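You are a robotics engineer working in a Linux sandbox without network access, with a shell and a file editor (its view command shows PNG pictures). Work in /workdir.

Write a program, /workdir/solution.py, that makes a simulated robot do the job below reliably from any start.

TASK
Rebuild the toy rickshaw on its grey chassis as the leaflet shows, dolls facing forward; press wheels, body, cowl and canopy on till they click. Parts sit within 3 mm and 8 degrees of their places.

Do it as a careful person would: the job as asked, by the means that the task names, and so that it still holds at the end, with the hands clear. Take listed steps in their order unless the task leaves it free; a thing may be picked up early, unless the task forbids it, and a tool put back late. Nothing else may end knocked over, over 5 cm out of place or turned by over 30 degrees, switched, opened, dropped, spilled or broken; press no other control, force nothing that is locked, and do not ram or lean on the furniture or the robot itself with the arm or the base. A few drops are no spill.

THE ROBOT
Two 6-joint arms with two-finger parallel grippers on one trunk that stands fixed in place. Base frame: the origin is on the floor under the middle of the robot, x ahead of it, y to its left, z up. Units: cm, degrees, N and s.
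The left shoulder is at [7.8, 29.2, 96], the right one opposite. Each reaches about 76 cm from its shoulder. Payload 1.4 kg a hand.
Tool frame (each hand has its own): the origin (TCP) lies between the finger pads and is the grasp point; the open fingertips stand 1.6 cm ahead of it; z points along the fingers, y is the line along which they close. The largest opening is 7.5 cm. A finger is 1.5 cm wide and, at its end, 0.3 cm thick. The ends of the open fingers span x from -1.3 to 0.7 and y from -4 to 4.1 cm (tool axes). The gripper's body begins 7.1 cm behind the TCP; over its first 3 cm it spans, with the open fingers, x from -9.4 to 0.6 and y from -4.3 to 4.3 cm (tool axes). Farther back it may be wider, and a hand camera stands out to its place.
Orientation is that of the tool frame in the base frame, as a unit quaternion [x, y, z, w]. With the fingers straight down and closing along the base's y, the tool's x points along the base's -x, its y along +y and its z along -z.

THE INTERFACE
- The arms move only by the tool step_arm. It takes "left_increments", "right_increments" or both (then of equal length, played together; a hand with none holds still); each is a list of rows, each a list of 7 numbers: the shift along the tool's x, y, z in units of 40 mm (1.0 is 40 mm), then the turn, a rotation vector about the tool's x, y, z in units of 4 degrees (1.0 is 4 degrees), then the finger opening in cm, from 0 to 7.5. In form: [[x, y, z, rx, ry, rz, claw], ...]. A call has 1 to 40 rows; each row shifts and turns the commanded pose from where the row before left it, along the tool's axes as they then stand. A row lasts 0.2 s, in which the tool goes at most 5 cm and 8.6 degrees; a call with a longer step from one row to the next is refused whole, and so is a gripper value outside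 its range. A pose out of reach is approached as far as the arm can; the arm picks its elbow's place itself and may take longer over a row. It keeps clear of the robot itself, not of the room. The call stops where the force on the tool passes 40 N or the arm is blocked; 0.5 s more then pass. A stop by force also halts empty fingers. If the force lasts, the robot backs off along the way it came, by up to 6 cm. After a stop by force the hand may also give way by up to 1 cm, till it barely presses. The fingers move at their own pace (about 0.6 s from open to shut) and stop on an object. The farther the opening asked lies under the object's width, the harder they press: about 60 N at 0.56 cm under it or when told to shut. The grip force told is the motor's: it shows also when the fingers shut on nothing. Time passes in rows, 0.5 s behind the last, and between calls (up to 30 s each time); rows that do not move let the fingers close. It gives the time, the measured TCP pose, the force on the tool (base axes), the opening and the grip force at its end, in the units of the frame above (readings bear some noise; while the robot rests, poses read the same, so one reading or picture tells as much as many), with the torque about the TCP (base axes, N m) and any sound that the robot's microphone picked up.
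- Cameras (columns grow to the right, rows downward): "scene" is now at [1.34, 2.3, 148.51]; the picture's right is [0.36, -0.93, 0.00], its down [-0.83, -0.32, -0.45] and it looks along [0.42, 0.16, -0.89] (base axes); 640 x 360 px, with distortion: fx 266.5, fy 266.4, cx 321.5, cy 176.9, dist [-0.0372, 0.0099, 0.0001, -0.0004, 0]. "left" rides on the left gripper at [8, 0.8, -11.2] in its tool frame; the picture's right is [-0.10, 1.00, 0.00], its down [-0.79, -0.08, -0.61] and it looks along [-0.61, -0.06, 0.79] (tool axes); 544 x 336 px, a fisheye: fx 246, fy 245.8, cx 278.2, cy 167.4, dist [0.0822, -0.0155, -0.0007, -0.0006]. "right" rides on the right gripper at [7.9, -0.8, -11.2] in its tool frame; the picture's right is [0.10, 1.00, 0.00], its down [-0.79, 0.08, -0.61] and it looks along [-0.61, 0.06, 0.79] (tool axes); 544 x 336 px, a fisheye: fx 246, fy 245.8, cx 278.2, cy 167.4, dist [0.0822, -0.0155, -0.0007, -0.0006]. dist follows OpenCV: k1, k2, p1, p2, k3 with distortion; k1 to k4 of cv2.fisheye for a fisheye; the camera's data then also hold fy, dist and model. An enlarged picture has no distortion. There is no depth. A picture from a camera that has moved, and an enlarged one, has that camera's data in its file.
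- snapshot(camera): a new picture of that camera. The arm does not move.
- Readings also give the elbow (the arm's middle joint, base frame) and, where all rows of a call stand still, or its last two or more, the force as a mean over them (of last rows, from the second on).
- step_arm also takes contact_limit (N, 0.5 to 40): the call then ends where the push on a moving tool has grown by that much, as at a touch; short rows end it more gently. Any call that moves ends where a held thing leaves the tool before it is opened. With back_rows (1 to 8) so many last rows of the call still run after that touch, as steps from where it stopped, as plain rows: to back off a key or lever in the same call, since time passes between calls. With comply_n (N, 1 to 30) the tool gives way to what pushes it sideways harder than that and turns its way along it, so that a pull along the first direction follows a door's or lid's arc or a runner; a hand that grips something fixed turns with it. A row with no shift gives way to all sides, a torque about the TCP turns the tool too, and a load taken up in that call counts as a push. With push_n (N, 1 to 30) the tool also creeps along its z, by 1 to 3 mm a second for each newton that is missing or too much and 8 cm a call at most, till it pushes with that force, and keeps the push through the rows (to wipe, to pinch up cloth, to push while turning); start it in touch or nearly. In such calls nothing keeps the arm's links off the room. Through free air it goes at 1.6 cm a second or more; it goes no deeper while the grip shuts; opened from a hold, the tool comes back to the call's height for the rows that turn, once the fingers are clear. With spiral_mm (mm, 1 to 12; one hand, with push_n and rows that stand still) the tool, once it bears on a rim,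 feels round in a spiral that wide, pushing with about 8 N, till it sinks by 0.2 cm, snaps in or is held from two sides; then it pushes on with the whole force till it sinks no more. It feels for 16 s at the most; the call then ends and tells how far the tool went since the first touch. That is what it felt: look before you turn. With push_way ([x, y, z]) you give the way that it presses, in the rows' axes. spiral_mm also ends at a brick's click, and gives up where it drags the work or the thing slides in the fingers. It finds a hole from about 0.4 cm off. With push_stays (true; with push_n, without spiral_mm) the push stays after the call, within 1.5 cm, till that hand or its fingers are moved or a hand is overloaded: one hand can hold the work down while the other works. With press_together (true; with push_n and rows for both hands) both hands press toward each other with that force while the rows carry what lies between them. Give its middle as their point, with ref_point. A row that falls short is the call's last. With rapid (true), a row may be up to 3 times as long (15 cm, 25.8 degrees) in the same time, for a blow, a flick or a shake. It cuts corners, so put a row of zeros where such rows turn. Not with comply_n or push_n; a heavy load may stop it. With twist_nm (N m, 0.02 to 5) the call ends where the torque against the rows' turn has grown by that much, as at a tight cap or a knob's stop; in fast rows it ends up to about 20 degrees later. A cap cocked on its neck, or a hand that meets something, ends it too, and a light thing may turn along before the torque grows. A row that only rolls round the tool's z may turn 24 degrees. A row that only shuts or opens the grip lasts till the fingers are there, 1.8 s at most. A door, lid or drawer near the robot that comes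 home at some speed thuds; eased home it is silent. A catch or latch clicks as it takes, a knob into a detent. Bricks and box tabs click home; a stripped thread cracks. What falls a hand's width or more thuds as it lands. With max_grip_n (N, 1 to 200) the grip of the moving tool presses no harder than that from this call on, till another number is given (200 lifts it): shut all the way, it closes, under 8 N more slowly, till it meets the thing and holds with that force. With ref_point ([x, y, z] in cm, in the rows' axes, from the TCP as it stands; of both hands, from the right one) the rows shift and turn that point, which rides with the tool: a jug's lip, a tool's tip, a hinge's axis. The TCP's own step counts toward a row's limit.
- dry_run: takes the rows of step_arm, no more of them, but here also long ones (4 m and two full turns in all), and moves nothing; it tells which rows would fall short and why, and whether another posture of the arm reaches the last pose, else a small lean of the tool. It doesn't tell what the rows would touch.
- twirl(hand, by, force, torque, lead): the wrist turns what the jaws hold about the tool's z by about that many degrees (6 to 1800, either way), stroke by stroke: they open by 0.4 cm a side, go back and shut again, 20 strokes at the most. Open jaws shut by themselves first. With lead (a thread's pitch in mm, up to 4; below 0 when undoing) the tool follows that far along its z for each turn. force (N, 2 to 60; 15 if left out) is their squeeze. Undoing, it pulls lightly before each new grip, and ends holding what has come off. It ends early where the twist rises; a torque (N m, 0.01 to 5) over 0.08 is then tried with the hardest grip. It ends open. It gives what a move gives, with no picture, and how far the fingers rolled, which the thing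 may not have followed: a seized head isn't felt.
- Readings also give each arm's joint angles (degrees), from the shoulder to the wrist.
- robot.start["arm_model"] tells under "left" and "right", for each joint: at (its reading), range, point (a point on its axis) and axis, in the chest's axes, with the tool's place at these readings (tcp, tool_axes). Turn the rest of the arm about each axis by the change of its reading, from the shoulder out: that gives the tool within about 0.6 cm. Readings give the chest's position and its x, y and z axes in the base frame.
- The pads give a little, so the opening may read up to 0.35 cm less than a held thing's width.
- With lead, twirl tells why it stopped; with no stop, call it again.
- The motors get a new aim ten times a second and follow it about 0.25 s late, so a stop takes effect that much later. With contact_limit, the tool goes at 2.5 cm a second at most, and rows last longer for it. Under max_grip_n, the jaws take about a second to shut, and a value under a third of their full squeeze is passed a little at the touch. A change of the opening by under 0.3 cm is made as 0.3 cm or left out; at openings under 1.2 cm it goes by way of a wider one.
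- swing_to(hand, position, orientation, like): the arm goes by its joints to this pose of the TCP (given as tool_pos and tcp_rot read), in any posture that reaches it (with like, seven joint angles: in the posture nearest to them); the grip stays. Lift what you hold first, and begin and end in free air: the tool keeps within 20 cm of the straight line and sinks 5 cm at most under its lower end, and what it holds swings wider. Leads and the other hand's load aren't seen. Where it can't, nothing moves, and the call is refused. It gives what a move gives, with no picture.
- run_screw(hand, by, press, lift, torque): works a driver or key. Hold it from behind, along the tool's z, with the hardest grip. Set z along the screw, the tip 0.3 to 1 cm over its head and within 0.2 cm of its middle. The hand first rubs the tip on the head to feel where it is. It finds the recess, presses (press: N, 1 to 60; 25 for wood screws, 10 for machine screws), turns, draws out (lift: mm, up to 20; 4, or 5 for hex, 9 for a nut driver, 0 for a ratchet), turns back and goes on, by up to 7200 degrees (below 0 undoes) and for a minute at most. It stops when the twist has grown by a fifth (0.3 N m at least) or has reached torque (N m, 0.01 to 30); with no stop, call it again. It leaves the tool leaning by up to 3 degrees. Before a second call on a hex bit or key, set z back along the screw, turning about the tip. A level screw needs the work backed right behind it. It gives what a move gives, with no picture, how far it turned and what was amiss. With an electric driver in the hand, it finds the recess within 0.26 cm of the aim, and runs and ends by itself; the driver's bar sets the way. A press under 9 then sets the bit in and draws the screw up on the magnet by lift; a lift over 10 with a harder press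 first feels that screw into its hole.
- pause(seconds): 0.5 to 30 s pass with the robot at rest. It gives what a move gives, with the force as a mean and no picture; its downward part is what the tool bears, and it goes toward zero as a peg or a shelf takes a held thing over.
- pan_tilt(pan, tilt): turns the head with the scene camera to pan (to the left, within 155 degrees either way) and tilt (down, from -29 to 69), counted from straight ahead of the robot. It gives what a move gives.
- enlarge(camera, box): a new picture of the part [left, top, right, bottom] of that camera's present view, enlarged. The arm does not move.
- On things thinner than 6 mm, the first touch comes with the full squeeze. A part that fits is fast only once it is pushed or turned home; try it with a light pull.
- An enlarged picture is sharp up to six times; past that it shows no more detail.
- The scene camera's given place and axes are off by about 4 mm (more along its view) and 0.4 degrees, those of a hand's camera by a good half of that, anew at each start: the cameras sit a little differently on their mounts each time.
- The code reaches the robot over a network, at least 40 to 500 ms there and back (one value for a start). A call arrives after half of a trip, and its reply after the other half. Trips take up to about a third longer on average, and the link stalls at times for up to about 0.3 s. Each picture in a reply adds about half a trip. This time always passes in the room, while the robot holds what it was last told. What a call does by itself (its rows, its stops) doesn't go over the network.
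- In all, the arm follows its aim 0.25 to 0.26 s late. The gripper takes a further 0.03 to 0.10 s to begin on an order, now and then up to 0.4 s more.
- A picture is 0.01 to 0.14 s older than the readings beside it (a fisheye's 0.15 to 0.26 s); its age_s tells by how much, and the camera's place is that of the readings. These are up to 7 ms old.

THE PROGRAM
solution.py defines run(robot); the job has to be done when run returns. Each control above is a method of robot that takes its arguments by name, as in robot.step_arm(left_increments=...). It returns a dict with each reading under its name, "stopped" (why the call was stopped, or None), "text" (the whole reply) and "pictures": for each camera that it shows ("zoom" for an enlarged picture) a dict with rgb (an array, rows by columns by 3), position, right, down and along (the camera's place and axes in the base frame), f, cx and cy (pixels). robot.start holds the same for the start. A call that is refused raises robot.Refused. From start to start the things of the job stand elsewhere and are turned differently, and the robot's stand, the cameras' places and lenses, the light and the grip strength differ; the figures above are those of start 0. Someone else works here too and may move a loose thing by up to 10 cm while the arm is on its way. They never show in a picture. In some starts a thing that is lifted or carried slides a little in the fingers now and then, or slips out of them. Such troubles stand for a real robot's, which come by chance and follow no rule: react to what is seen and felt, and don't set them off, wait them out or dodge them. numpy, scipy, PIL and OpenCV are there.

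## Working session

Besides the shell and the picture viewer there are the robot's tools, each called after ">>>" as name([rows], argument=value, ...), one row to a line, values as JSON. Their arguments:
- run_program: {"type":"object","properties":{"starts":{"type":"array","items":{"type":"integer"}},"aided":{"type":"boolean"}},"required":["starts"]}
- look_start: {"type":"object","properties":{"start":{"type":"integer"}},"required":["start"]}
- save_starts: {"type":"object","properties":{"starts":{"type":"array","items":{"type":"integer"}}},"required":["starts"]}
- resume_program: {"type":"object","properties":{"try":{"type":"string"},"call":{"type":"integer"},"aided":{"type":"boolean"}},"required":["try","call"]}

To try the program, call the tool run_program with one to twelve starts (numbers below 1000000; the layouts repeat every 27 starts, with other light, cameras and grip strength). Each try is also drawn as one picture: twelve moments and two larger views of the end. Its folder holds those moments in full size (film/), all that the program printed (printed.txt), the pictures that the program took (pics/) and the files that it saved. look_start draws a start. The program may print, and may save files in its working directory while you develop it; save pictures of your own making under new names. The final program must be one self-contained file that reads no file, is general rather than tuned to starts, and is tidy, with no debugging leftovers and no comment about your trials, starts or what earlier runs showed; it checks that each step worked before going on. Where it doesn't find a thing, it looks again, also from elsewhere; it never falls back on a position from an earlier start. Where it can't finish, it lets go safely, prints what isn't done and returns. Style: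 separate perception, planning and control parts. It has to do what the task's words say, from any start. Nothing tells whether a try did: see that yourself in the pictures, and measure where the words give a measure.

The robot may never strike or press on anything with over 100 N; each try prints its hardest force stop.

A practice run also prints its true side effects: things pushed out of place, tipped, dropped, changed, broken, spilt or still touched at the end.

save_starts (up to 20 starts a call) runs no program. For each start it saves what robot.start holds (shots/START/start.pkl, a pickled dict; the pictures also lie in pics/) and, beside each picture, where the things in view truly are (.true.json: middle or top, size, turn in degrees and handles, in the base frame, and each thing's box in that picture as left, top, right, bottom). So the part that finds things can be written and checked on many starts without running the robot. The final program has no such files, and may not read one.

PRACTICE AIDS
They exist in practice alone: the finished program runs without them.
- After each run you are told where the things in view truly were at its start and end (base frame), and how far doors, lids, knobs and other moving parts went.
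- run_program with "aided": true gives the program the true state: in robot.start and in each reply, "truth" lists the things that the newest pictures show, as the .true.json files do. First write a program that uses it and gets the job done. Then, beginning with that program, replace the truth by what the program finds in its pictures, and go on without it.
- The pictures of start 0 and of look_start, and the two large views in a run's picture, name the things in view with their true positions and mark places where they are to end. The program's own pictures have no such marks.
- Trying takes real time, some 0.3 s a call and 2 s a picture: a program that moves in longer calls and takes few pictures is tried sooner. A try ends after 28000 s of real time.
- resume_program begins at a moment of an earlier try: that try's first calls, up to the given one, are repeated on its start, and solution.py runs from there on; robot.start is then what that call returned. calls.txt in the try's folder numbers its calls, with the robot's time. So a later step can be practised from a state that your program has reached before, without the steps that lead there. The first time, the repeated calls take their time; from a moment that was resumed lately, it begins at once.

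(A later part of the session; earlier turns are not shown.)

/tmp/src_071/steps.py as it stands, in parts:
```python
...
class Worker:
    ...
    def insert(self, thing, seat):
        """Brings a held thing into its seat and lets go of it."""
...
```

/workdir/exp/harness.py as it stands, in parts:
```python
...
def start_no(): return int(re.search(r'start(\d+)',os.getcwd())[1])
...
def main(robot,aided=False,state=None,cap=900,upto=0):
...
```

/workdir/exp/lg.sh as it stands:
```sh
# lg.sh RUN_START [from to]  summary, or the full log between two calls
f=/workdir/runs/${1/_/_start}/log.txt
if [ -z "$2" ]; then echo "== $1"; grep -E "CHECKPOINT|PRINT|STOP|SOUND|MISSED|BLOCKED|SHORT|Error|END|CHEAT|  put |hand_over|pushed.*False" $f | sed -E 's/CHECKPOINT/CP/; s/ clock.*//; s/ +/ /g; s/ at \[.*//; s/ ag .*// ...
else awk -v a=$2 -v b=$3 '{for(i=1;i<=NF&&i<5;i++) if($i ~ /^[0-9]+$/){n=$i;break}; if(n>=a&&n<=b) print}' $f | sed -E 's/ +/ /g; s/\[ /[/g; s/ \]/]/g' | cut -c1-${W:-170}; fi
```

View /tmp/a.png

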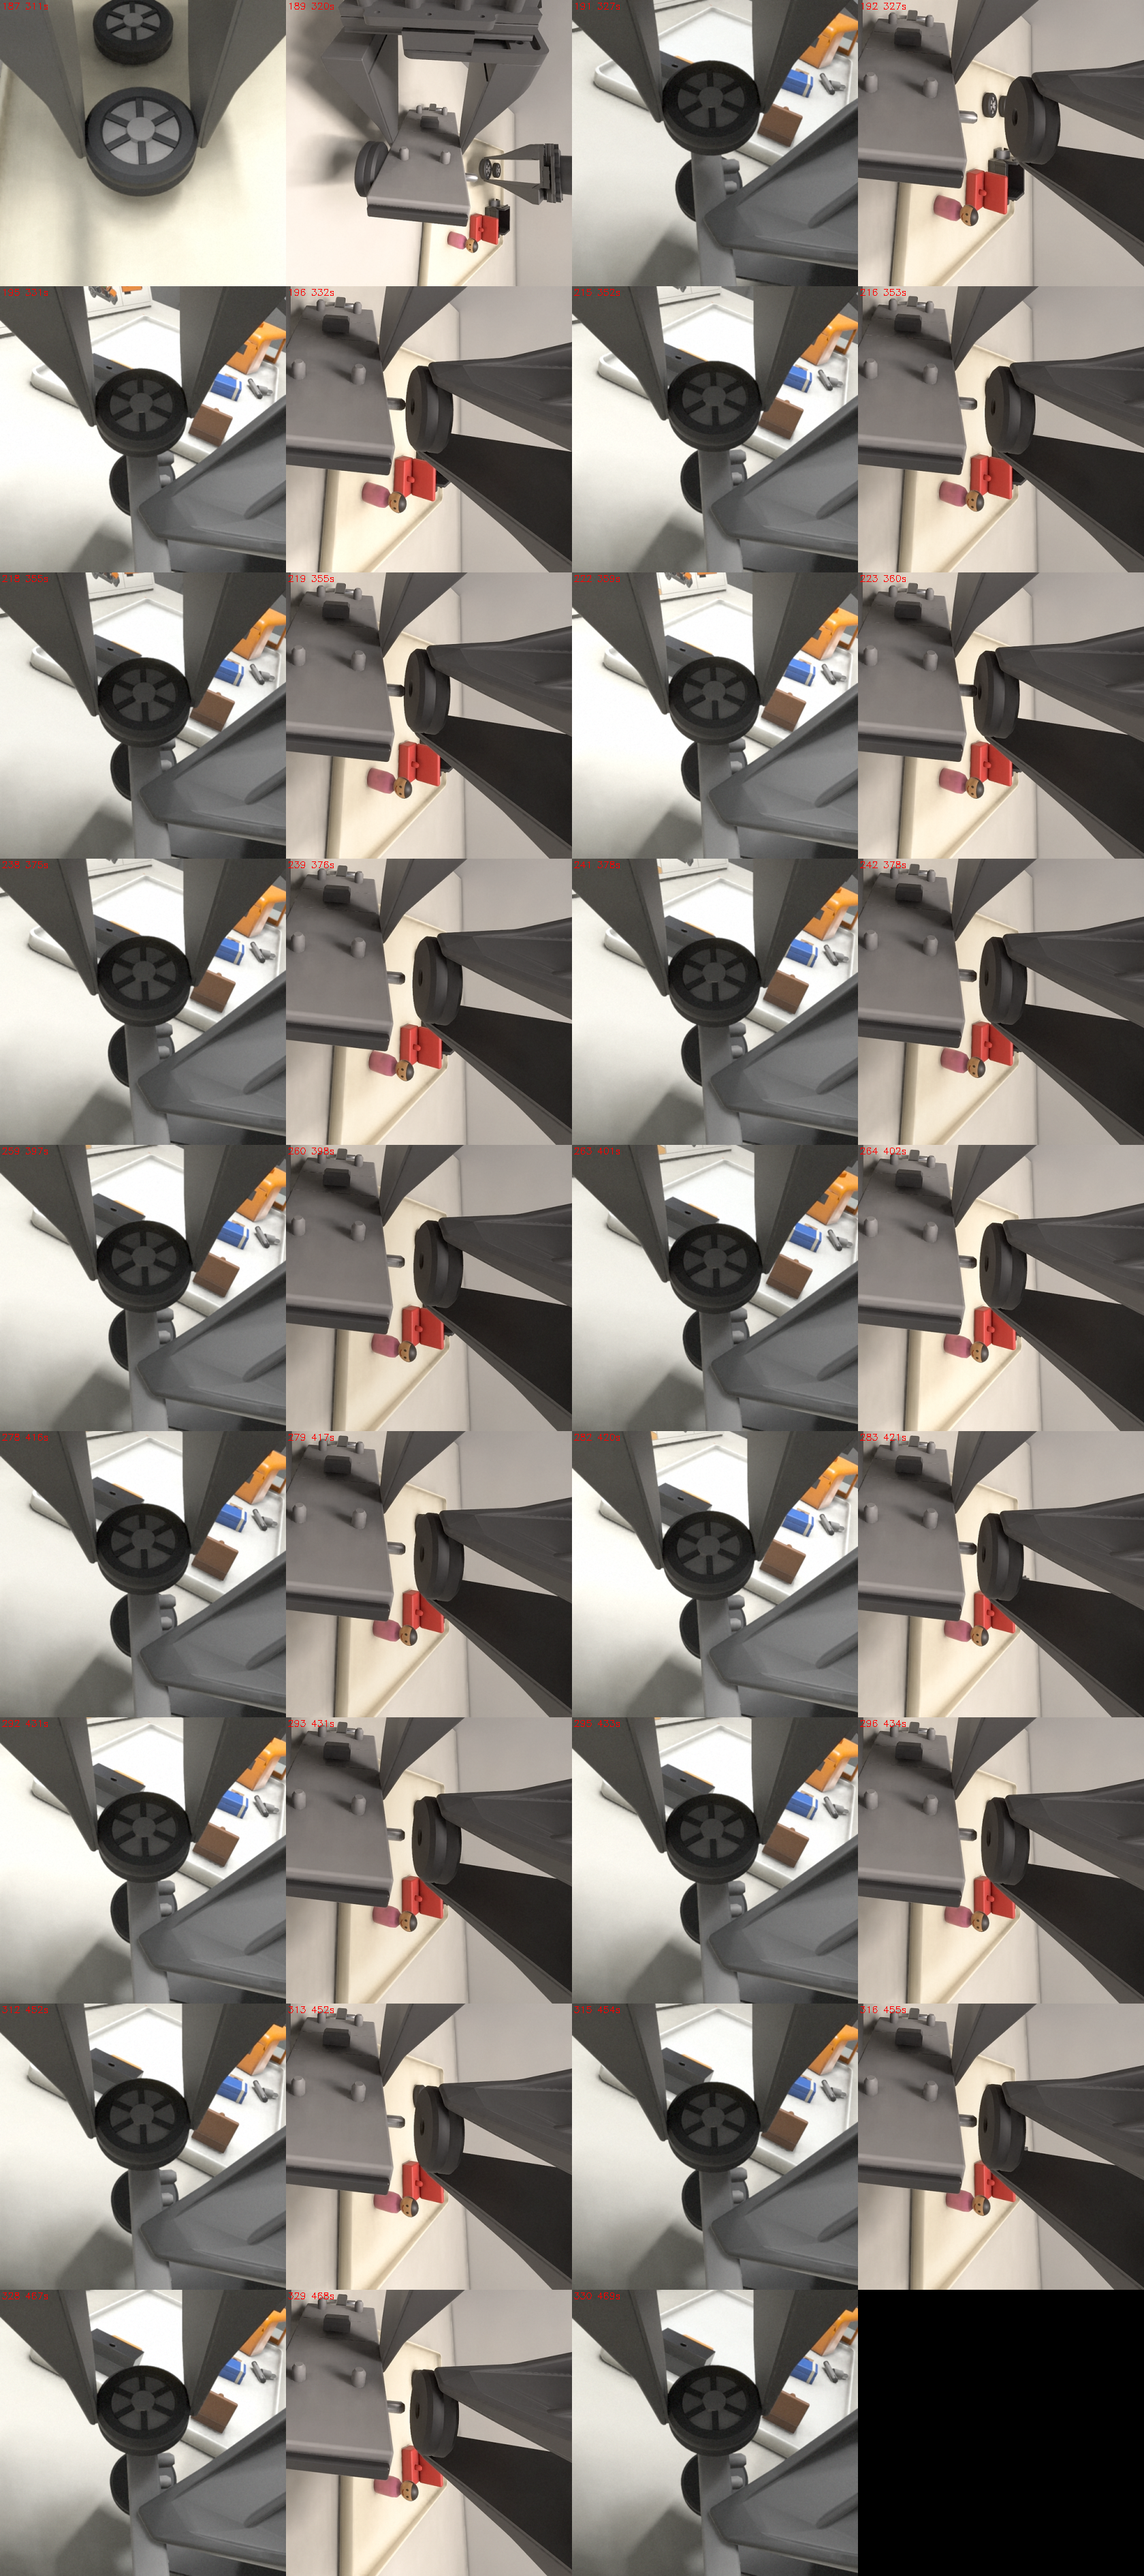

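```bash
cd /workdir && python exp/pc.py 071_17 4 400 520-545/1 1188-1200 ; tail -n +1186 runs/071_start17/calls.txt | head -40 | awk '{printf "%s:%s:%s ",$1,$2,substr($4,1,1)}'
```

```text
22 525 525
1186:1427.0:s 1187:1428.6:s 1188:1428.8:e 1189:1431.7:s 1190:1431.9:e 1191:1432.5:e 1192:1434.6:s 1193:1434.9:e 1194:1435.4:e 1195:1437.1:s 1196:1438.5:s 1197:1439.9:s 1198:1440.2:e 1199:1441.0:e 1200:1442.7:s 1201:1443.6:s 1202:1444.6:s 1203:1445.5:s 1204:1446.5:s 1205:1447.5:s 1206:1448.4:s 1207:1449.5:s 1208:1450.4:s 1209:1451.3:s 1210:1452.3:s 1211:1453.4:s 1212:1454.4:s 1213:1455.5:s 1214:1457.7:s 1215:1461.5:s 1216:1463.8:s 1217:1468.1:s 1218:1469.4:p 1219:1469.6:e 1220:1472.5:s 1221:1473.9:s 1222:1474.9:s 1223:1475.8:s 1224:1476.8:s 1225:1477.7:s 
```

View /tmp/a.png

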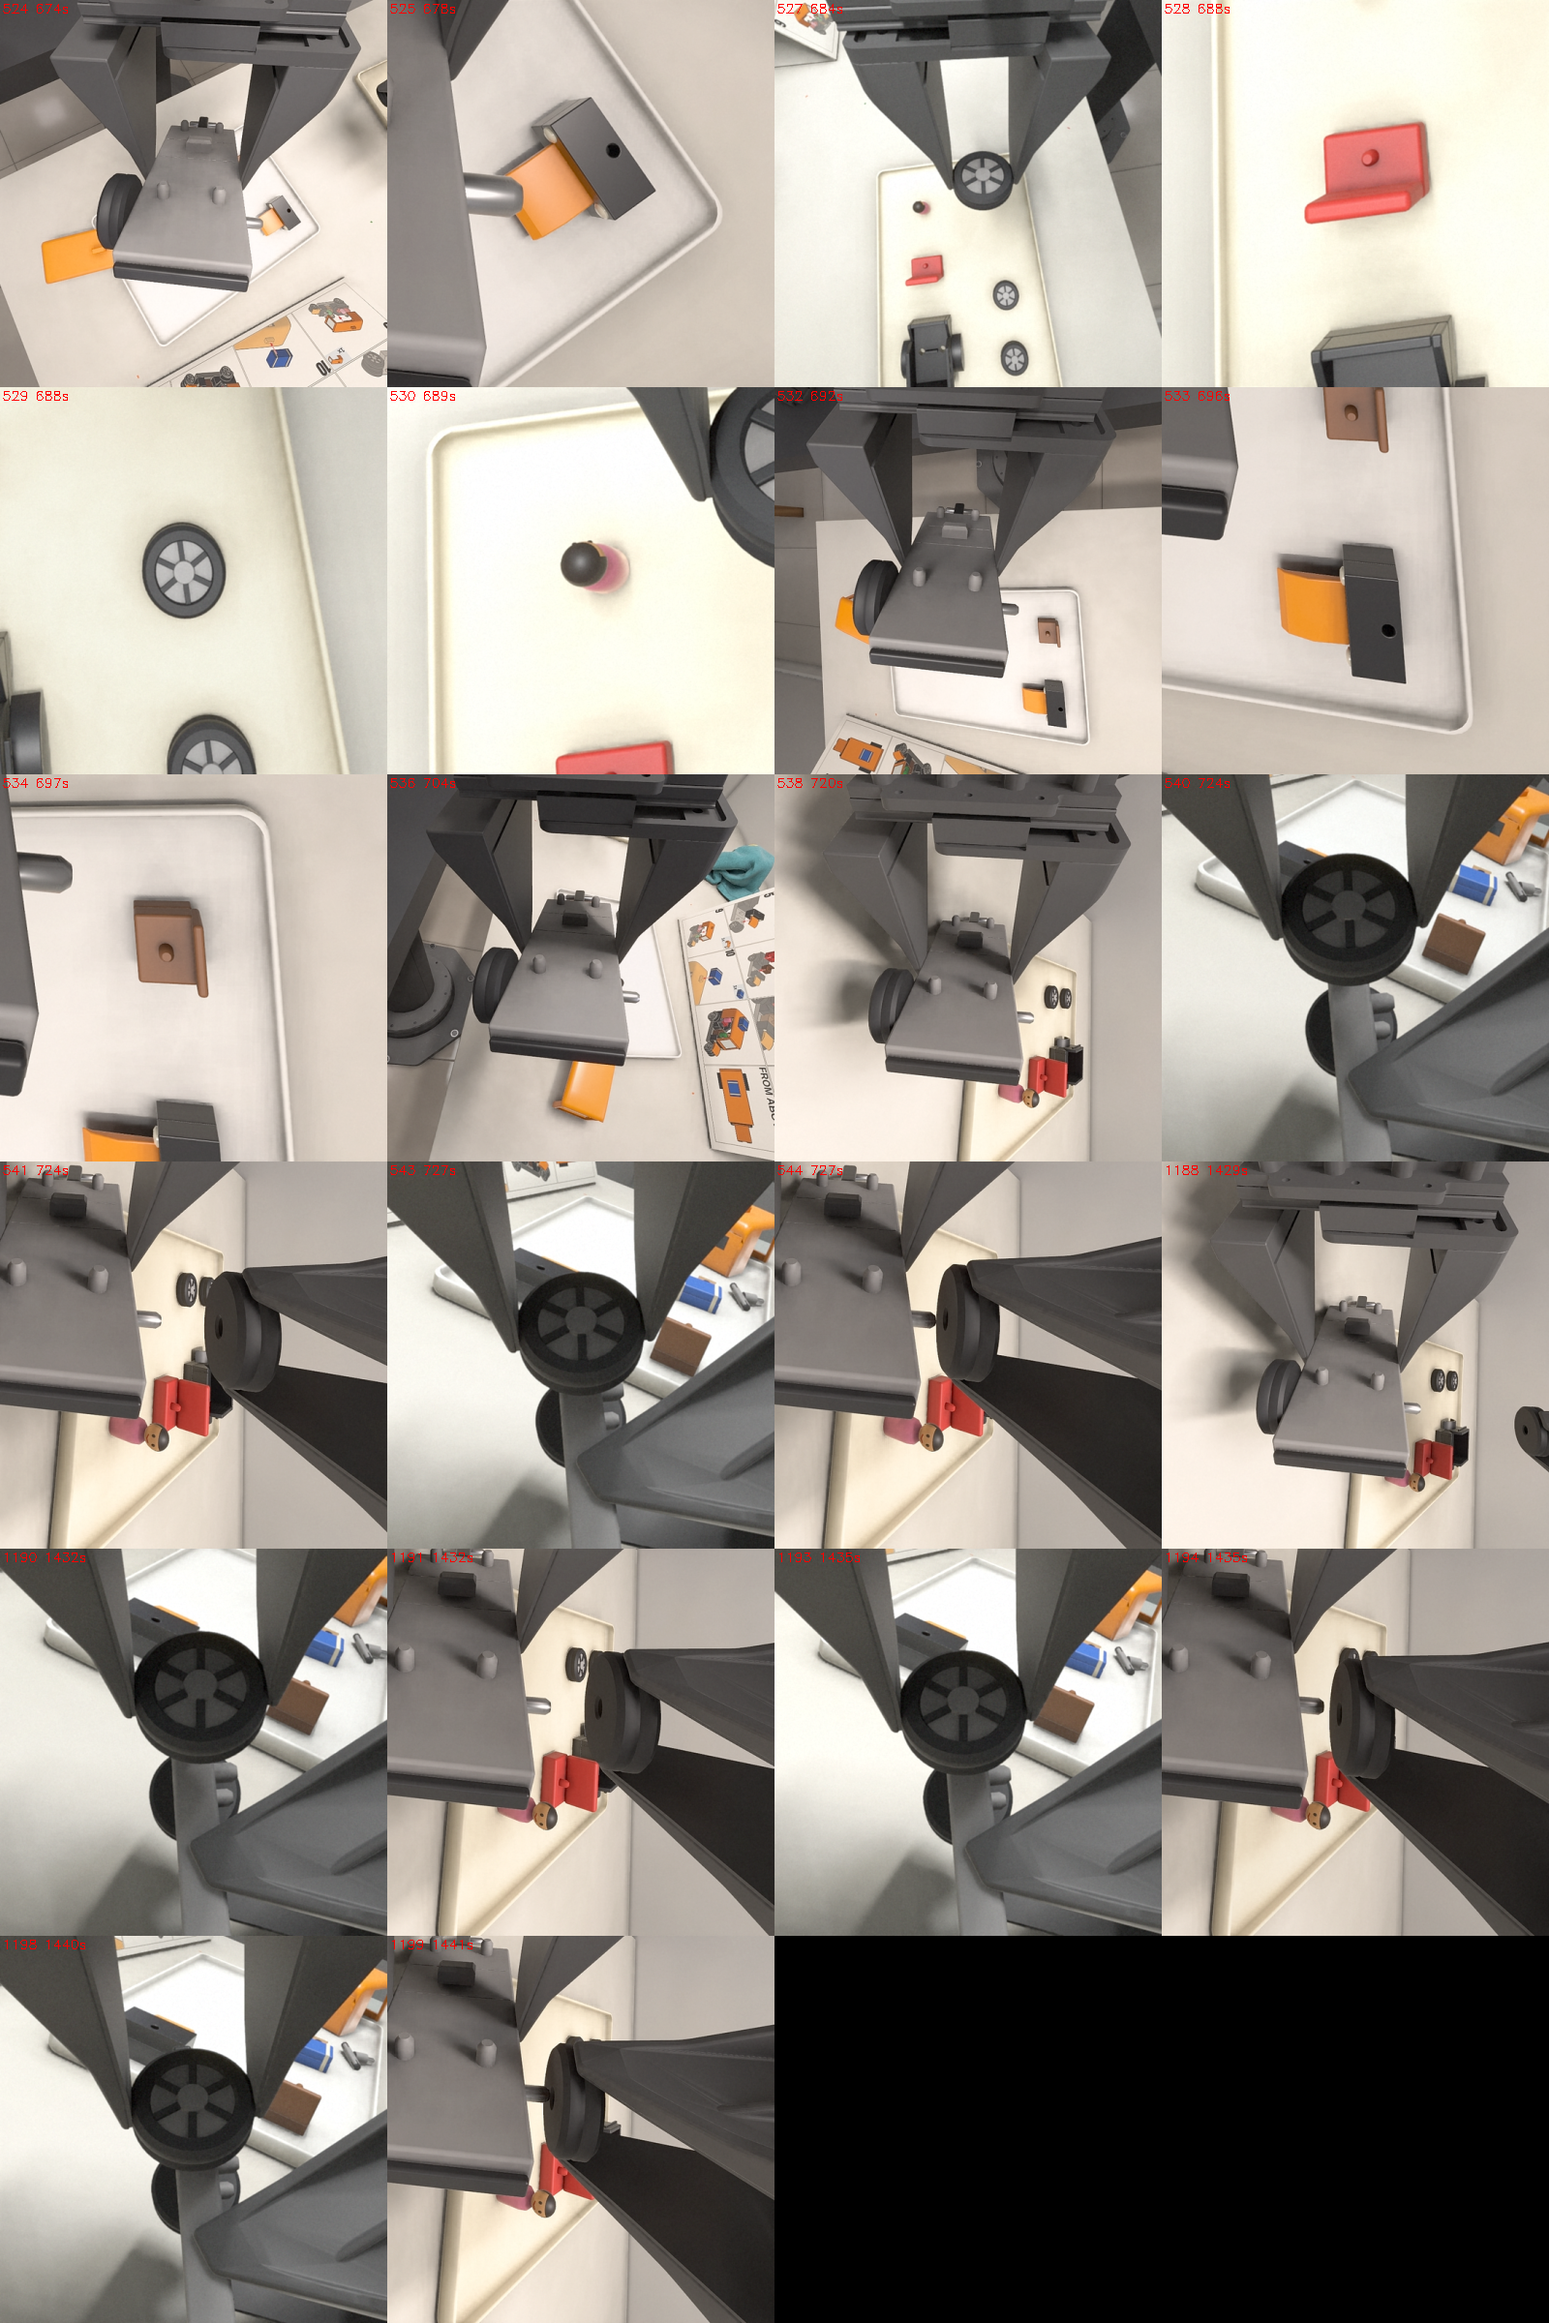

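```bash
cd /workdir && cat /tmp/stub.py; cat exp/harness.py
```

```text
import sys; sys.path.insert(0,'/workdir/exp')
import harness
def run(robot):
    harness.main(robot, cap=1400)
"""dev only: logging, checkpoints and truth-based stand-ins around the job"""
import sys,pickle,os,time,re,traceback
os.environ['OMP_NUM_THREADS']='1'; os.environ['OPENBLAS_NUM_THREADS']='1'
sys.path.insert(0,'/workdir/src'); sys.path.insert(0,'/workdir/exp')
import job as J, eyes as E, steps as S, rig as R
from job import *
from fake import inform,layout,NAMES,true_pose
np.set_printoptions(precision=2,suppress=True,linewidth=200)
F={}; NOW={'cap':1e9}
def say(*a):
    if 'log' not in F: F['log']=open('log.txt','a')
    print(*a,file=F['log'],flush=True)
def tw(t): x=pose_twist(t); return np.r_[x[:3],np.degrees(x[3:])]
def start_no(): return int(re.search(r'start(\d+)',os.getcwd())[1])
def N(): return NOW['robot'].n
class Enough(BaseException): pass
class Counting:
    def __init__(s,robot,n=0): s.r=robot; s.start=robot.start; s.n=n; s.Refused=robot.Refused; s.truth=None; NOW['robot']=s
    def __getattr__(s,k):
        if k.startswith('__'): raise AttributeError(k)
        def f(**a):
            if s.n>=NOW['cap']: raise Enough()
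            r=recorded(s.n+1,k) if s.n<NOW.get('upto',0) else getattr(s.r,k)(**a); s.n+=1; s.last=r
            if r.get('pictures'):
                s.truth=r.get('truth'); seen=NOW.setdefault('seen',{})
                for t in s.truth or []:
                    for key in [q for q in seen if q[0]==t['name'] and ('wheel' not in q[0] or norm(np.subtract(q[1],t['centre']))<2)]: del seen[key]
                    seen[t['name'],tuple(t['centre'])]=t
            with open('raw.pkl','ab') as g: pickle.dump((s.n,k,a,{x:v for x,v in r.items() if x not in('pictures','truth','arm_model')}),g)
            if 'out of reach' in r.get('text',''): say('   SHORT',s.n,r['text'][r['text'].index('out of reach'):][:200].split('\n')[0])
            if r.get('stopped'): say('   STOP',s.n,r['stopped'][:150])
            if any(not np.any(v) for q,v in r.items() if 'allow a turn' in q): say('   SHORT',s.n,'cramped')
            if k=='pause': say('   PAUSE',s.n)
            if r.get('heard'): say('   SOUND',s.n,r['heard'])
            return r
        return f
def recorded(n,k):
    import json,glob,cv2
    R=NOW['raws']; assert R[n][0]==k,(n,k,R[n][0]); r=dict(R[n][2])
    if k in('enlarge','snapshot'):
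        order=[q for q in sorted(R) if R[q][0] in('enlarge','snapshot')]
        f=[f for f in sorted(glob.glob(NOW['from']+'/pics/*.png'),key=lambda f:int(f.split('/')[-1].split('_')[0])) if not f.split('/')[-1].startswith('000')]
        f=f[len(f)-len(order):][order.index(n)]; d=json.load(open(f[:-3]+'json')); d['rgb']=cv2.imread(f)[...,::-1].copy()
        r['pictures']={'zoom' if k=='enlarge' else R[n][1]['camera']:d}
    return r
def truth_of(th):
    T=[t for t in NOW['robot'].truth or [] if NAMES.get(t['name'])==th.name]
    return min(T,key=lambda t:norm(t['centre']-th.middle)) if T else None
def name_of(rig,th): return getattr(th,'name',None) or 'tool_'+[h.side for h in rig.hands if h.tool is th][0]
def wrapm(cls,k,before=None,after=None):
    g=getattr(cls,k)
    def f(self,*a,**kw):
        if before: before(self,*a,**kw)
        r=g(self,*a,**kw)
        if after: after(self,r,*a,**kw)
        return r
    setattr(cls,k,f)
HOMES=dict(seat=(8.89,0,2.8),bench=(1.9,0,4.12),handlebar=(11.11,0,4.35),driver=(8.89,0,5.23),passenger=(2.28,0,5.44),canopy=(6.33,0,7.1),suitcase=(4.58,0,10.31))
def true_offsets():
    T={NAMES.get(t['name']):t for t in NOW['robot'].truth or []}; c=T.get('chassis')
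    if not c or c['tilt']>10: return ''
    M=inv(true_pose(c,CHASSIS)); out=[]
    for n,home in HOMES.items():
        if n in T:
            e=apply(M,np.array(T[n]['centre']))-home; y=wrap(T[n]['yaw']-c['yaw'],360/PARTS[n].alike)
            if norm(e)<8: out.append(n[:3]+(f' {e.round(1)}' if norm(e)>.19 else '')+f' y{y:.0f}'+(f" t{T[n]['tilt']:.0f}" if T[n]['tilt']>1 else ''))
    return ' '.join(out)
def note(rig,hand,things,pic):
    v=inv(hand.camera.pose)
    d=dict(n=pic.n,side=hand.side,camera=hand.camera.pose,things=[rig.scenery.index(t) for t in things if t in rig.scenery],placed=[(name_of(rig,t),v@t.pose) for t in rig.scenery],widths={h.side:h.width for h in rig.hands},merged=[(t.name,l) for t,l in NOW['job'].pieces.items()],truth=NOW['robot'].truth,guess=NOW.pop('guess',None))
    with open('views.pkl','ab') as f: pickle.dump(d,f)
def instrument():
    fit0=Eyes.fit
    def fit(self,*a,**k): r=fit0(self,*a,**k); NOW.setdefault('fits',[]).append(r); return r
    Eyes.fit=fit
    take0=Eyes.take_in
    def take_in(self,picture,hand,th,*a,**k):
        NOW['fits']=[]; m=pose(th.shape.middle); before=inv(hand.camera.pose)@th.pose@m
        NOW.setdefault('guess',{})[name_of(self.rig,th)]=(before@inv(m),self.rig.belief.doubt(hand.camera,th))
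        r=take0(self,picture,hand,th,*a,**k); fs=NOW['fits']
        say(f'    see {N()} {hand.side[0]} {name_of(self.rig,th)}','' if r else 'hidden' if r is None else 'MISSED','ag',*[f'{f.agreement:.2f}' for f in fs],f'ext {fs[0].extent:.0f} sur {fs[0].surprise:.1f}' if fs else '',tw(inv(before)@inv(hand.camera.pose)@th.pose@m))
        return r
    Eyes.take_in=take_in
    for k in('take','put','hand_over'):
        wrapm(Worker,k,before=lambda s,th,st,k=k:say(' ',k,N(),th.name,st.hand.side,'w',round(st.width,2),'at',apply(st.grasp,(0,0,1.52)),'z',st.grasp[:3,2],'x',st.grasp[:3,0],'' if st.place is None else st.place[:3,3]))
    wrapm(Hand,'grip',after=lambda h,r,w,**k:say('    grip',N(),h.side,round(w,2),'->',h.width,h.rig.reply[h.side+'_gripper_force'],h.force))
    wrapm(Worker,'view',after=lambda s,r,h,*a,**k:say('    view',N(),h.side,r,h.camera.pose[:3,3]))
    wrapm(Hand,'creep',after=lambda h,r,goal,*a,**k:r or say('    BLOCKED',N(),h.side,tw(inv(goal)@h.tool.pose),h.force))
    def pushing(s,h,g,seat,*a): NOW['push']=(h,g,seat,h.force); say('    push',N(),h.load and h.load.name,'off',tw(inv(seat.pose)@h.tool.pose@inv(g)))
    wrapm(Worker,'push_home',before=pushing,after=lambda s,r,th,seat,*a:(NOW.pop('push'),say('    pushed',N(),r)))
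    def drove(rig,r,*a,**k):
        if 'push' in NOW:
            h,g,seat,f0=NOW['push']
            say('      ',N(),tw(inv(seat.pose)@h.tool.pose@inv(g)),'F',(h.force-f0)@seat.pose[:3,:3])
    wrapm(Rig,'drive',after=drove)
    wrapm(Job,'merge',before=lambda s,th,seat:s.merged.append((th.name,seat.local)))
    def settled(s,th,seat):
        a,b=truth_of(th),truth_of(s.chassis); say('  SEATED',N(),th.name,'seen',tw(inv(seat.pose)@th.pose),'truth',a and (a['centre'],a['yaw'],a['tilt']),b and (b['centre'],b['yaw'],b['tilt']),
          'rel',apply(inv(true_pose(b,CHASSIS)),true_pose(a,th.shape)[:3,3]) if a and b and b['tilt']<3 else '')
    wrapm(Job,'merge',before=settled)
    cs=Job.check_seat
    def check_seats(s,*ths,**k):
        try: return cs(s,*ths,**k)
        finally:
            say('  SEATS',N(),*[f"{n[:3]} {'LOST ' if not p.found else ''}{s.seat_of(n).offset(p)[0]:.2f}/{s.seat_of(n).offset(p)[1]:.0f}" for n,p in s.parts.items() if n!='chassis' and p in s.rig.things and isinstance(p.parent,Thing)],'TRUE',true_offsets())
    Job.check_seat=check_seats
    v0=Eyes.verify
    def verify(s,views,th,play):
        NOW['fits']=[]; log=NOW['vfits']=[]; r=v0(s,views,th,play); say('    verify',N(),th.name,'MISSED' if r is False else r,*[f'{f.agreement:.2f}/{f.extent:.0f}' for f in log[:2*len(views)]]); return r
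    Eyes.verify=verify
    wrapm(Eyes,'fit',after=lambda s,r,*a,**k:NOW.setdefault('vfits',[]).append(r))
    wrapm(Eyes,'take_in',before=lambda *a:len(NOW.get('vfits',[]))>50 and NOW['vfits'].clear(),after=lambda s,r,pic,hand,th:note(s.rig,hand,[th],pic))
    wrapm(Eyes,'find_moved',after=lambda s,r,v,th,*a:say('    MOVED',N(),th.name,r,tw(inv(NOW['job'].chassis.pose)@th.pose@pose(th.shape.middle)),true_offsets()))
    wrapm(Eyes,'rate',after=lambda s,r,*a:say('    rate',N(),r))
    wrapm(Worker,'look_at_seat',after=lambda s,r,h,th,seat:th.name=='handlebar' and not th.holder and say('    BAR',N(),r,round(seat.spin(th),1),'tip',apply(inv(seat.pose)@h.tool.pose,FINGERTIP),true_offsets()))
    wrapm(Worker,'look_at_seat',after=lambda s,r,h,th,seat:th.name=='canopy' and say('    CANOPY',N(),tw(inv(seat.pose)@th.pose),true_offsets()))
    for k in('let_down','get_free','make_way'): wrapm(Worker,k,before=lambda s,x,*a,k=k:say('   ',k,N(),getattr(x,'side',None) or x.name))
    hp=Hand.picture
    def picture(h,*a): r=hp(h,*a); r.n=N(); return r
    Hand.picture=picture
    def attempt(s,label,*a): save(s,label.replace(' ','_'))
    wrapm(Job,'attempt',before=attempt)
    import scout as C
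    wrapm(C.Finder,'__init__',after=lambda s,r,eyes,hand,p:(say('  LOOK',N(),hand.side,p,'cpu',round(time.process_time())),NOW.update(finder=s,look=(N(),NOW['robot'].truth))))
    wrapm(C.Finder,'go_through',after=lambda s,r:say('   lost',*[t.name for t in s.rig.things if not t.found],'level',round(s.rig.level,2)) or keep(s))
    def keep(s):
        v=inv(s.hand.camera.pose)
        with open('looks.pkl','ab') as f: pickle.dump(dict(n=NOW['look'][0],truth=NOW['look'][1],camera=s.hand.camera.pose,table=v@s.rig.table.pose,placed=[(name_of(s.rig,t),v@t.pose) for t in s.rig.scenery]),f)
    wrapm(C.Finder,'enter',after=lambda s,r,th,*a:say('    FOUND',N(),th.name,th.middle,'z',th.pose[:3,2]))
    wrapm(C.Finder,'recognise',before=lambda s,th,*a:NOW.update(sought=th.name))
    wrapm(C.Overview,'traces',after=lambda s,r,sh,*a:say('    trace','tray' if sh is TRAY else 'leaflet',*[f'{m:.2f}' for m,_ in r]))
    import spot as P
    bf=P.best_fit
    def best_fit(*a): r=bf(*a); NOW['proofs'].append(r); return r
    P.best_fit=best_fit
    wrapm(C.Overview,'proof',before=lambda *a:NOW.update(proofs=[]),after=lambda s,r,pic,sh,g,*a:say('    proof',N(),NOW['sought'],('OK' if r.sure else 'UNSURE') if r else 'no',*[f'{100*m:.0f}/{100*f.agreement:.0f}' for (m,_),f in zip(g,NOW['proofs'])],f"ext {NOW['proofs'][0].extent/sh.reach:.1f}",hit(g[0][1],sh,pic)))
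    def hit(t,sh,pic):
        p=apply(NOW['finder'].hand.camera.pose@t,sh.middle)
        return 'TRUE' if any(NAMES.get(x['name'])==NOW['sought'] and norm(p-x['centre'])<3.5 for x in NOW.get('seen',{}).values()) else p.round()
    wrapm(C.Scout,'search',after=lambda s,r,*a:compare(s.rig))
    wrapm(C.Scout,'rummage',after=lambda s,r,v,ths:ths and say('  RUMMAGE',N(),*[f"{t.name} {(apply(t.local,t.shape.middle)-HOMES[t.name]).round(1)} t{angle_to(t.local[:3,2],UP):.0f}" if t.found else t.name+' none' for t in ths],'| true',true_offsets()))
    wrapm(C.Scout,'face',after=lambda s,r,*a:compare(s.rig))
    bd=C.bounds
    def bounds(rig,points,brinks): say('  BRINKS',*[f'{apply(b,(0,10-b[1,3],0))[0]:.1f}/{heading(b[:3,0]):.1f}' for b in brinks]); return bd(rig,points,brinks)
    C.bounds=bounds
    J.print=lambda *a:say('PRINT',N(),*a)
def compare(rig):
    pairs=[]
    for th in rig.things:
        T=[t for t in NOW.get('seen',{}).values() if NAMES.get(t['name'])==th.name or th.name in('tray','leaflet') and th.name in t['name']]
        if th.found and T and not th.holder: pairs.append((th,min(T,key=lambda t:norm(t['centre']-th.middle))))
    good=[(apply(th.pose,PARTS.get(th.name,th.shape).middle),np.array(t['centre'])) for th,t in pairs if th.shape.pinches]
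    if len(good)<3: return
    a,b=np.array(good).transpose(1,0,2); w=np.ones(len(a))
    for _ in range(8):
        ca,cb=np.average(a,0,w),np.average(b,0,w); ang=np.angle(np.sum(w*((b-cb)@[1,1j,0])*np.conj((a-ca)@[1,1j,0])),deg=True); M=pose(cb)@turn('z',ang)@pose(-ca); w=1/(.1+norm(apply(M,a)-b))**2
    out=[]
    for th,t in pairs:
        P=M@th.pose; e=apply(P,PARTS.get(th.name,th.shape).middle)-t['centre']; y=wrap(heading(P[:3,0])-t['yaw']-90*(th.name=='leaflet'),360/(th.shape.alike or 360000)); tl=angle_to(P[:3,2],UP)-t['tilt']
        if t['tilt']>60: y=0
        if th.name=='leaflet': e[2]=0
        if norm(e)>.45 or abs(y)>2.5 or abs(tl)>2: out.append(f'{th.name} {e.round(1)} y{y:.0f} t{tl:.0f};')
    say('  COMPARE',N(),'map',(cb-ca).round(1),round(ang,1),*out,'LOST',*[t.name for t in rig.things if not t.found])
def survey_only(robot):
    import cv2; cv2.setNumThreads(1)
    instrument(); job=NOW['job']=Job(Counting(robot)); job.merged=[]
    try:
        job.look_around(); save(job,'surveyed')
        for n in('driver','passenger'): job.scout.face(job.parts[n])
    except Exception: say(traceback.format_exc())
    say('END',N(),job.rig.reply['clock'],round(time.process_time()))
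def save(job,tag):
    r=job.rig.robot; job.rig.robot=None; job.n=r.n; reply=job.rig.reply; job.rig.reply={k:v for k,v in reply.items() if k!='pictures'}
    pickle.dump(job,open(f'state_{r.n}.pkl','wb')); job.rig.robot=r; job.rig.reply=reply; say('CHECKPOINT',tag,'call',r.n,'clock',reply['clock'],'cpu',round(time.process_time()))
def shape_of(name,merged=()):
    sh={**PARTS,'wheel':WHEEL,'white':TRAY,'cream':TRAY,'tray':TRAY,'leaflet':LEAFLET,'block':BLOCK}[name]
    if name=='chassis':
        for n,local in merged: sh=sh.joined([(shape_of(n),local)])
    return sh
def restore(robot,path):
    job=pickle.load(open(path,'rb')); job.rig.robot=Counting(robot,job.n); NOW['job']=job
    job.rig.__dict__.setdefault('cramps',0)
    for h in job.rig.hands: h.tool.__dict__.setdefault('lag',0.)
    job.rig.__dict__.setdefault('pops',0)
    if 'pieces' not in job.__dict__:
        W=[w for w in job.wheels if w not in job.rig.things]; job.pieces={(W.pop() if n=='wheel' else job.parts[n]):l for n,l in job.merged}
    job.seated=job.seated if isinstance(job.seated,dict) else dict.fromkeys(job.seated,False)
    job.merged=[(t.name,l) for t,l in job.pieces.items()]
    for t in [*job.rig.things,*job.pieces]: t.shape=shape_of(t.name,job.merged)
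    return job
def cheat():
    def survey(self):
        inform(NOW['job'],layout(start_no()%27))
    def find(self,th):
        rig=self.rig; W=NOW['job'].worker
        for h in sorted(rig.hands,key=lambda h:h.load is not None):
            W.view(h,th.middle*[1,1,0]+rig.level*UP,lambda s:3*(1+s[:,2]),(30,36)); h.picture(); t=truth_of(th)
            if t:
                say('  CHEAT find',t); th.place(rig.table,inv(rig.table.pose)@true_pose(t,PARTS.get(th.name,WHEEL)),spread(.3,4)); th.found=True; return
        raise Trouble('not found')
    Scout.survey,Scout.find=survey,find
def main(robot,aided=False,state=None,cap=900,upto=0):
    NOW['cap']=cap
    if upto: NOW.update(upto=upto,raws=raws(os.path.dirname(state))); NOW['from']=os.path.dirname(state)
    import cv2; cv2.setNumThreads(1)
    instrument()
    if aided: cheat()
    if state: job=restore(robot,state)
    else: job=NOW['job']=Job(Counting(robot)); job.merged=[]
    try: job.run()
    except Enough: say('PRINT',N(),'ENOUGH')
    except Exception: say(traceback.format_exc()); raise
    say('END',N(),job.rig.reply['clock'],round(time.process_time()))
def raws(run):
    out={}
    with open(run+'/raw.pkl','rb') as f:
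        while True:
            try: n,k,a,r=pickle.load(f); out[n]=(k,a,r)
            except EOFError: return out
```

```bash
cd /workdir && cat > solution.py <<'E'
import sys; sys.path.insert(0,'/workdir/exp')
import harness
def run(robot):
    harness.main(robot, cap={17:290,21:230}[harness.start_no()])
E
```

```text
(no output)
```

>>> run_program(starts=[17,21], aided=true)

```text
start 17: the program ran to its end; ended at 591 s after 290 calls; force stops 0; side effects: none; picture: runs/073_start17/film.png
truly, at the start (base frame, cm): rickshaw chassis middle [54.7, 16.6, 75.0], turned -149.0 degrees; rear bench middle [53.2, 44.2, 76.4], turned -92.0 degrees; passenger doll middle [52.9, 36.2, 76.4], turned -92.0 degrees; driver seat middle [41.9, 2.8, 76.0], turned -86.0 degrees; driver doll middle [47.5, -12.6, 76.4], turned 120.0 degrees; handlebar middle [38.9, -13.2, 74.9], turned 122.0 degrees; toy suitcase middle [43.0, -8.4, 75.2], turned -170.0 degrees; rickshaw wheel middle [43.6, 56.1, 74.9], turned -92.0 degrees; rickshaw wheel middle [43.4, 49.1, 74.9], turned -92.0 degrees; rickshaw wheel middle [43.1, 42.1, 74.9], turned -92.0 degrees; rickshaw wheel middle [42.9, 35.1, 74.9], turned -92.0 degrees; rear body middle [53.6, 53.8, 76.0], turned -92.0 degrees; front cowl middle [52.2, 2.2, 75.7], turned -86.0 degrees; rickshaw canopy middle [42.5, -24.7, 77.5], turned -105.0 degrees; white parts tray middle [47.8, -8.0, 74.8], turned -86.0 degrees; cream parts tray middle [49.0, 45.4, 74.7], turned -92.0 degrees
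truly, at the end (base frame, cm): rickshaw chassis middle [42.1, 16.4, 75.9], turned 71.0 degrees; rear bench middle [53.2, 44.2, 76.4], turned -92.0 degrees; passenger doll middle [53.4, 35.7, 76.4], turned -104.0 degrees; driver seat middle [41.9, 2.8, 76.0], turned -86.0 degrees; driver doll middle [47.5, -12.6, 76.4], turned 120.0 degrees; handlebar middle [38.9, -13.2, 74.9], turned 122.0 degrees; toy suitcase middle [43.0, -8.4, 75.2], turned -170.0 degrees; rickshaw wheel middle [43.6, 56.1, 74.9], turned -92.0 degrees; rickshaw wheel middle [43.4, 49.1, 74.9], turned -92.0 degrees; rickshaw wheel middle [40.1, 18.2, 74.6], turned -101.0 degrees; rickshaw wheel middle [37.7, 12.9, 75.8], turned 53.0 degrees; rear body middle [53.6, 53.8, 76.0], turned -92.0 degrees; front cowl middle [52.2, 2.2, 75.7], turned -86.0 degrees; rickshaw canopy middle [42.5, -24.7, 77.5], turned -105.0 degrees; cream parts tray middle [49.0, 45.4, 74.7], turned -92.0 degrees; white parts tray middle [47.8, -8.0, 74.8], turned -86.0 degrees

start 21: the program ran to its end; ended at 585 s after 230 calls; force stops 0; side effects: none; picture: runs/073_start21/film.png
truly, at the start (base frame, cm): rickshaw chassis middle [52.6, 20.8, 75.0], turned -176.0 degrees; rear bench middle [68.6, 42.5, 76.4], turned -95.0 degrees; passenger doll middle [67.9, 34.5, 76.4], turned -95.0 degrees; driver seat middle [57.7, -0.4, 76.0], turned -90.0 degrees; driver doll middle [66.8, -8.2, 76.4], turned 97.0 degrees; handlebar middle [76.4, -6.1, 75.3], turned -145.0 degrees; toy suitcase middle [55.4, -20.7, 75.2], turned -117.0 degrees; rickshaw wheel middle [59.8, 54.9, 74.9], turned -95.0 degrees; rickshaw wheel middle [59.1, 47.9, 74.9], turned -95.0 degrees; rickshaw wheel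 middle [58.4, 41.0, 74.9], turned -95.0 degrees; rickshaw wheel middle [57.8, 34.0, 74.9], turned -95.0 degrees; rear body middle [69.5, 52.1, 76.0], turned -95.0 degrees; front cowl middle [67.9, -1.7, 75.7], turned -90.0 degrees; rickshaw canopy middle [67.9, -17.3, 77.6], turned -90.0 degrees
truly, at the end (base frame, cm): rickshaw chassis middle [52.6, 20.8, 75.0], turned -176.0 degrees; rear bench middle [68.6, 42.5, 76.4], turned -95.0 degrees; passenger doll middle [67.9, 34.5, 76.4], turned -95.0 degrees; driver seat middle [57.7, -0.4, 76.0], turned -90.0 degrees; driver doll middle [66.8, -8.2, 76.4], turned 97.0 degrees; handlebar middle [76.4, -6.1, 75.3], turned -145.0 degrees; toy suitcase middle [55.4, -20.7, 75.2], turned -117.0 degrees; rickshaw wheel middle [59.8, 54.9, 74.9], turned -95.0 degrees; rickshaw wheel middle [59.1, 47.9, 74.9], turned -95.0 degrees; rickshaw wheel middle [58.4, 41.0, 74.9], turned -95.0 degrees; rickshaw wheel middle [57.8, 34.0, 74.9], turned -95.0 degrees; rear body middle [69.5, 52.1, 76.0], turned -95.0 degrees; front cowl middle [67.9, -1.7, 75.7], turned -90.0 degrees; rickshaw canopy middle [67.9, -17.3, 77.6], turned -90.0 degrees; white parts tray middle [62.9, -11.5, 74.8], turned -90.0 degrees; cream parts tray middle [64.5, 43.9, 74.7], turned -95.0 degrees
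```

```bash
cd /workdir; cp /tmp/built_071.py solution.py; W=130 bash exp/lg.sh 073_17 100 290 | grep -v " see .* ag 0.[6-9]\|proof\|LOOK\| lost\|trace\|get_free\|make_way" | head -150
```

```text
 see 103 r block MISSED ag 0.46 0.53 0.56 ext 7 sur 1.1 [0. -0. -0. 0. -0. -0.]
 FOUND 104 block [41.97 -10.79 74.82] z [-0.16 0.99 0.01]
 COMPARE 104 map [-0.2 0.3 0.] 0.9 handlebar [0.1 0.2 -0.] y0 t-3; driver [-0. -0.2 0.] y-43 t0; leaflet [1.6 -0.5 0.] y-2 t0; tra
CHECKPOINT mount_wheel_1 call 104 clock 185.6 cpu 144
 take 104 chassis left w 5.0 at [8.53 0. 0.14] z [-0.16 0. -0.99] x [0.99 0. -0.16] 
 grip 111 left 0 -> 4.9 55.9 [-1.6 1.3 0.8]
 put 113 chassis left w 4.99 at [8.41 -0.01 0.21] z [-0.15 0. -0.99] x [0.99 0. -0.15] [36.2 11.41 73.96]
 grip 121 left 5.99 -> 6.0 0.1 [-0.3 1.2 -0.4]
 take 123 chassis right w 5.0 at [6.38 0. 0.46] z [0.45 0. -0.89] x [-0.89 0. -0.45] 
 grip 134 right 0 -> 4.9 56.8 [-1.4 -2.7 -0.7]
 take 136 wheel left w 3.4 at [0.13 -0.23 0.25] z [0. 0. -1.] x [-0.5 0.87 0.] 
 grip 143 left 0 -> 3.27 56.2 [0.1 -0.3 0.6]
 push 157 wheel off [0. -0.01 0.92 -0.14 -0.01 0.04]
 158 [0.05 0.02 0.82 -0.13 -0.05 0.07] F [0.82 1.6 0.41]
 159 [0.1 0.03 0.72 -0.13 -0.06 0.03] F [0.13 0.26 1.04]
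 160 [0.03 0.01 0.65 0.15 0.02 -0.03] F [0.28 0.81 -0.13]
 161 [-0.02 -0.08 0.58 -0.09 0.01 0.18] F [-0.4 0.33 1.05]
 162 [-0.02 -0.09 0.08 -0.18 0.09 -0.2] F [-0.47 1.36 1.91]
 163 [-0.06 0.01 0. -0.36 -0.32 -0.1] F [0.85 -0.16 1.21]
 164 [-0.04 -0.07 0.03 0.17 -0.16 -0.06] F [0.06 1.53 2.38]
 165 [-0.06 -0.05 -0.15 0.36 -0.18 0.05] F [-0.56 0.51 4.19]
 166 [-0.04 -0.09 -0.28 0.2 -0.29 -0.13] F [-0.23 -0.32 3.89]
 167 [-0.06 -0.1 -0.36 -0.43 -1.02 0.01] F [-0.05 -0.23 4.94]
 168 [-0.08 -0.06 -0.51 -0.08 0. 0.25] F [-1.51 -0.29 6.53]
 169 [-0.14 -0.01 -0.61 0.16 -0.65 0.34] F [-0.22 -0.92 9.56]
 170 [-0.19 0.04 -0.7 0.76 0.05 0.58] F [-1.47 -0.15 12.33]
 SOUND 171 snap
 171 [-0.25 -0.04 -0.95 0.53 -0.05 0.74] F [1.11 -0.06 16.42]
 172 [-0.17 -0.08 -0.7 0.49 -0.39 0.55] F [-0.23 0.47 10.4]
 173 [-0.07 -0.25 -0.44 0.74 -0.65 0.31] F [1.43 1.32 6.91]
 174 [-0.01 -0.42 -0.28 1.05 -0.76 0.06] F [0.45 1.14 2.57]
 pushed 174 True
 grip 176 left 4.36 -> 4.33 0.2 [0.5 0.3 0.3]
 SEATED 177 wheel seen [0. -0.42 -0.29 1.05 -0.76 0.07] truth ([44.2, 25.5, 82.5], -58.0, 27) ([49.7, 23.8, 79.6], 5.0, 65) rel 
CHECKPOINT mount_wheel_2 call 177 clock 326.1 cpu 160
 take 177 wheel left w 3.4 at [0. 0.27 0.25] z [0. 0. -1.] x [0. -1. 0.] 
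 grip 185 left 0 -> 3.27 57.1 [0. 0.9 -0.8]
 STOP 188 stopped in row 8 (right hand): the held thing left the tool; the commanded pose is now the measured one
PRINT 188 Trying to mount wheel 2: the chassis slipped out of the right hand
CHECKPOINT mount_wheel_2 call 188 clock 347.3 cpu 164
 view 191 left True [28.77 33.92 115.06]
 view 198 right True [33.56 -25.8 114.8]
 see 208 r block MISSED ag 0.37 0.38 0.66 ext 7 sur 0.9 [-0. -0. 0. 0. -0. -0.]
 FOUND 212 block [41.93 -11.47 74.83] z [-0.06 -0.01 1.]
 view 213 left True [28.52 53.91 114.8]
 FOUND 219 chassis [45.56 36.66 75.43] z [0.09 -0.04 1.]
 view 220 left True [40.64 18.97 98.02]
 COMPARE 224 map [-0.1 0.8 -0.1] 1.4 driver [0. -0.2 0.] y-43 t0; passenger [0. 0.1 0.] y9 t1; leaflet [0.6 -0.3 0.] y-1 t0; tray 
 put 224 wheel left w 3.36 at [0.01 0.11 0.19] z [0. -0.03 -1.] x [0.03 -1. 0.03] [40. 17. 74.05]
 grip 231 left 4.36 -> 4.37 0.1 [-0.4 0.5 0.6]
 see 233 l wheel ag 1.00 ext 13 sur 0.8 [0. -0.01 -0.01 1.76 -0.02 0.06]
 take 233 chassis left w 5.0 at [7.51 0. 0.35] z [0.16 0. -0.99] x [-0.99 0. -0.16] 
 grip 239 left 0 -> 4.9 56.8 [-0.8 0.6 0.1]
 put 241 chassis left w 4.99 at [7.46 0.02 0.36] z [0.16 0. -0.99] x [-0.99 0. -0.16] [31.69 12.5 74.49]
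 grip 250 left 5.99 -> 6.0 0.0 [0.7 0.1 -1.1]
 take 252 chassis right w 5.0 at [6.38 0. 0.46] z [0.45 0. -0.89] x [-0.89 0. -0.45] 
 BLOCKED 259 right [0.03 0.01 0.04 0.01 -0.3 0.07] [2.3 1.2 2.]
 grip 260 right 0 -> 4.9 57.3 [1. 2. 0.9]
 take 262 wheel left w 3.4 at [0. 0. 0.08] z [0. 0. -1.] x [0. 1. 0.] 
 STOP 263 stopped in row 5 (right hand): the held thing left the tool; the commanded pose is now the measured one
PRINT 263 Trying to mount wheel 2: the chassis slipped out of the right hand
CHECKPOINT mount_wheel_2 call 263 clock 524.1 cpu 253
 view 266 left True [41.66 26.39 114.76]
 see 271 l wheel MISSED ag 0.42 0.45 0.45 ext 13 sur 3.5 [-0. 0. 0. 0. -0. 0.]
 FOUND 276 chassis [41.74 15.79 75.45] z [0.12 -0.12 0.98]
 view 280 left True [34.95 50.87 114.83]
 see 283 l wheel ag 1.00 ext 12 sur 0.3 [-0. 0. 0.01 -0.01 -0.07 -0.02]
 view 288 left True [44.8 41.64 115.03]
PRINT 290 ENOUGH
END 290 584.5 299
```

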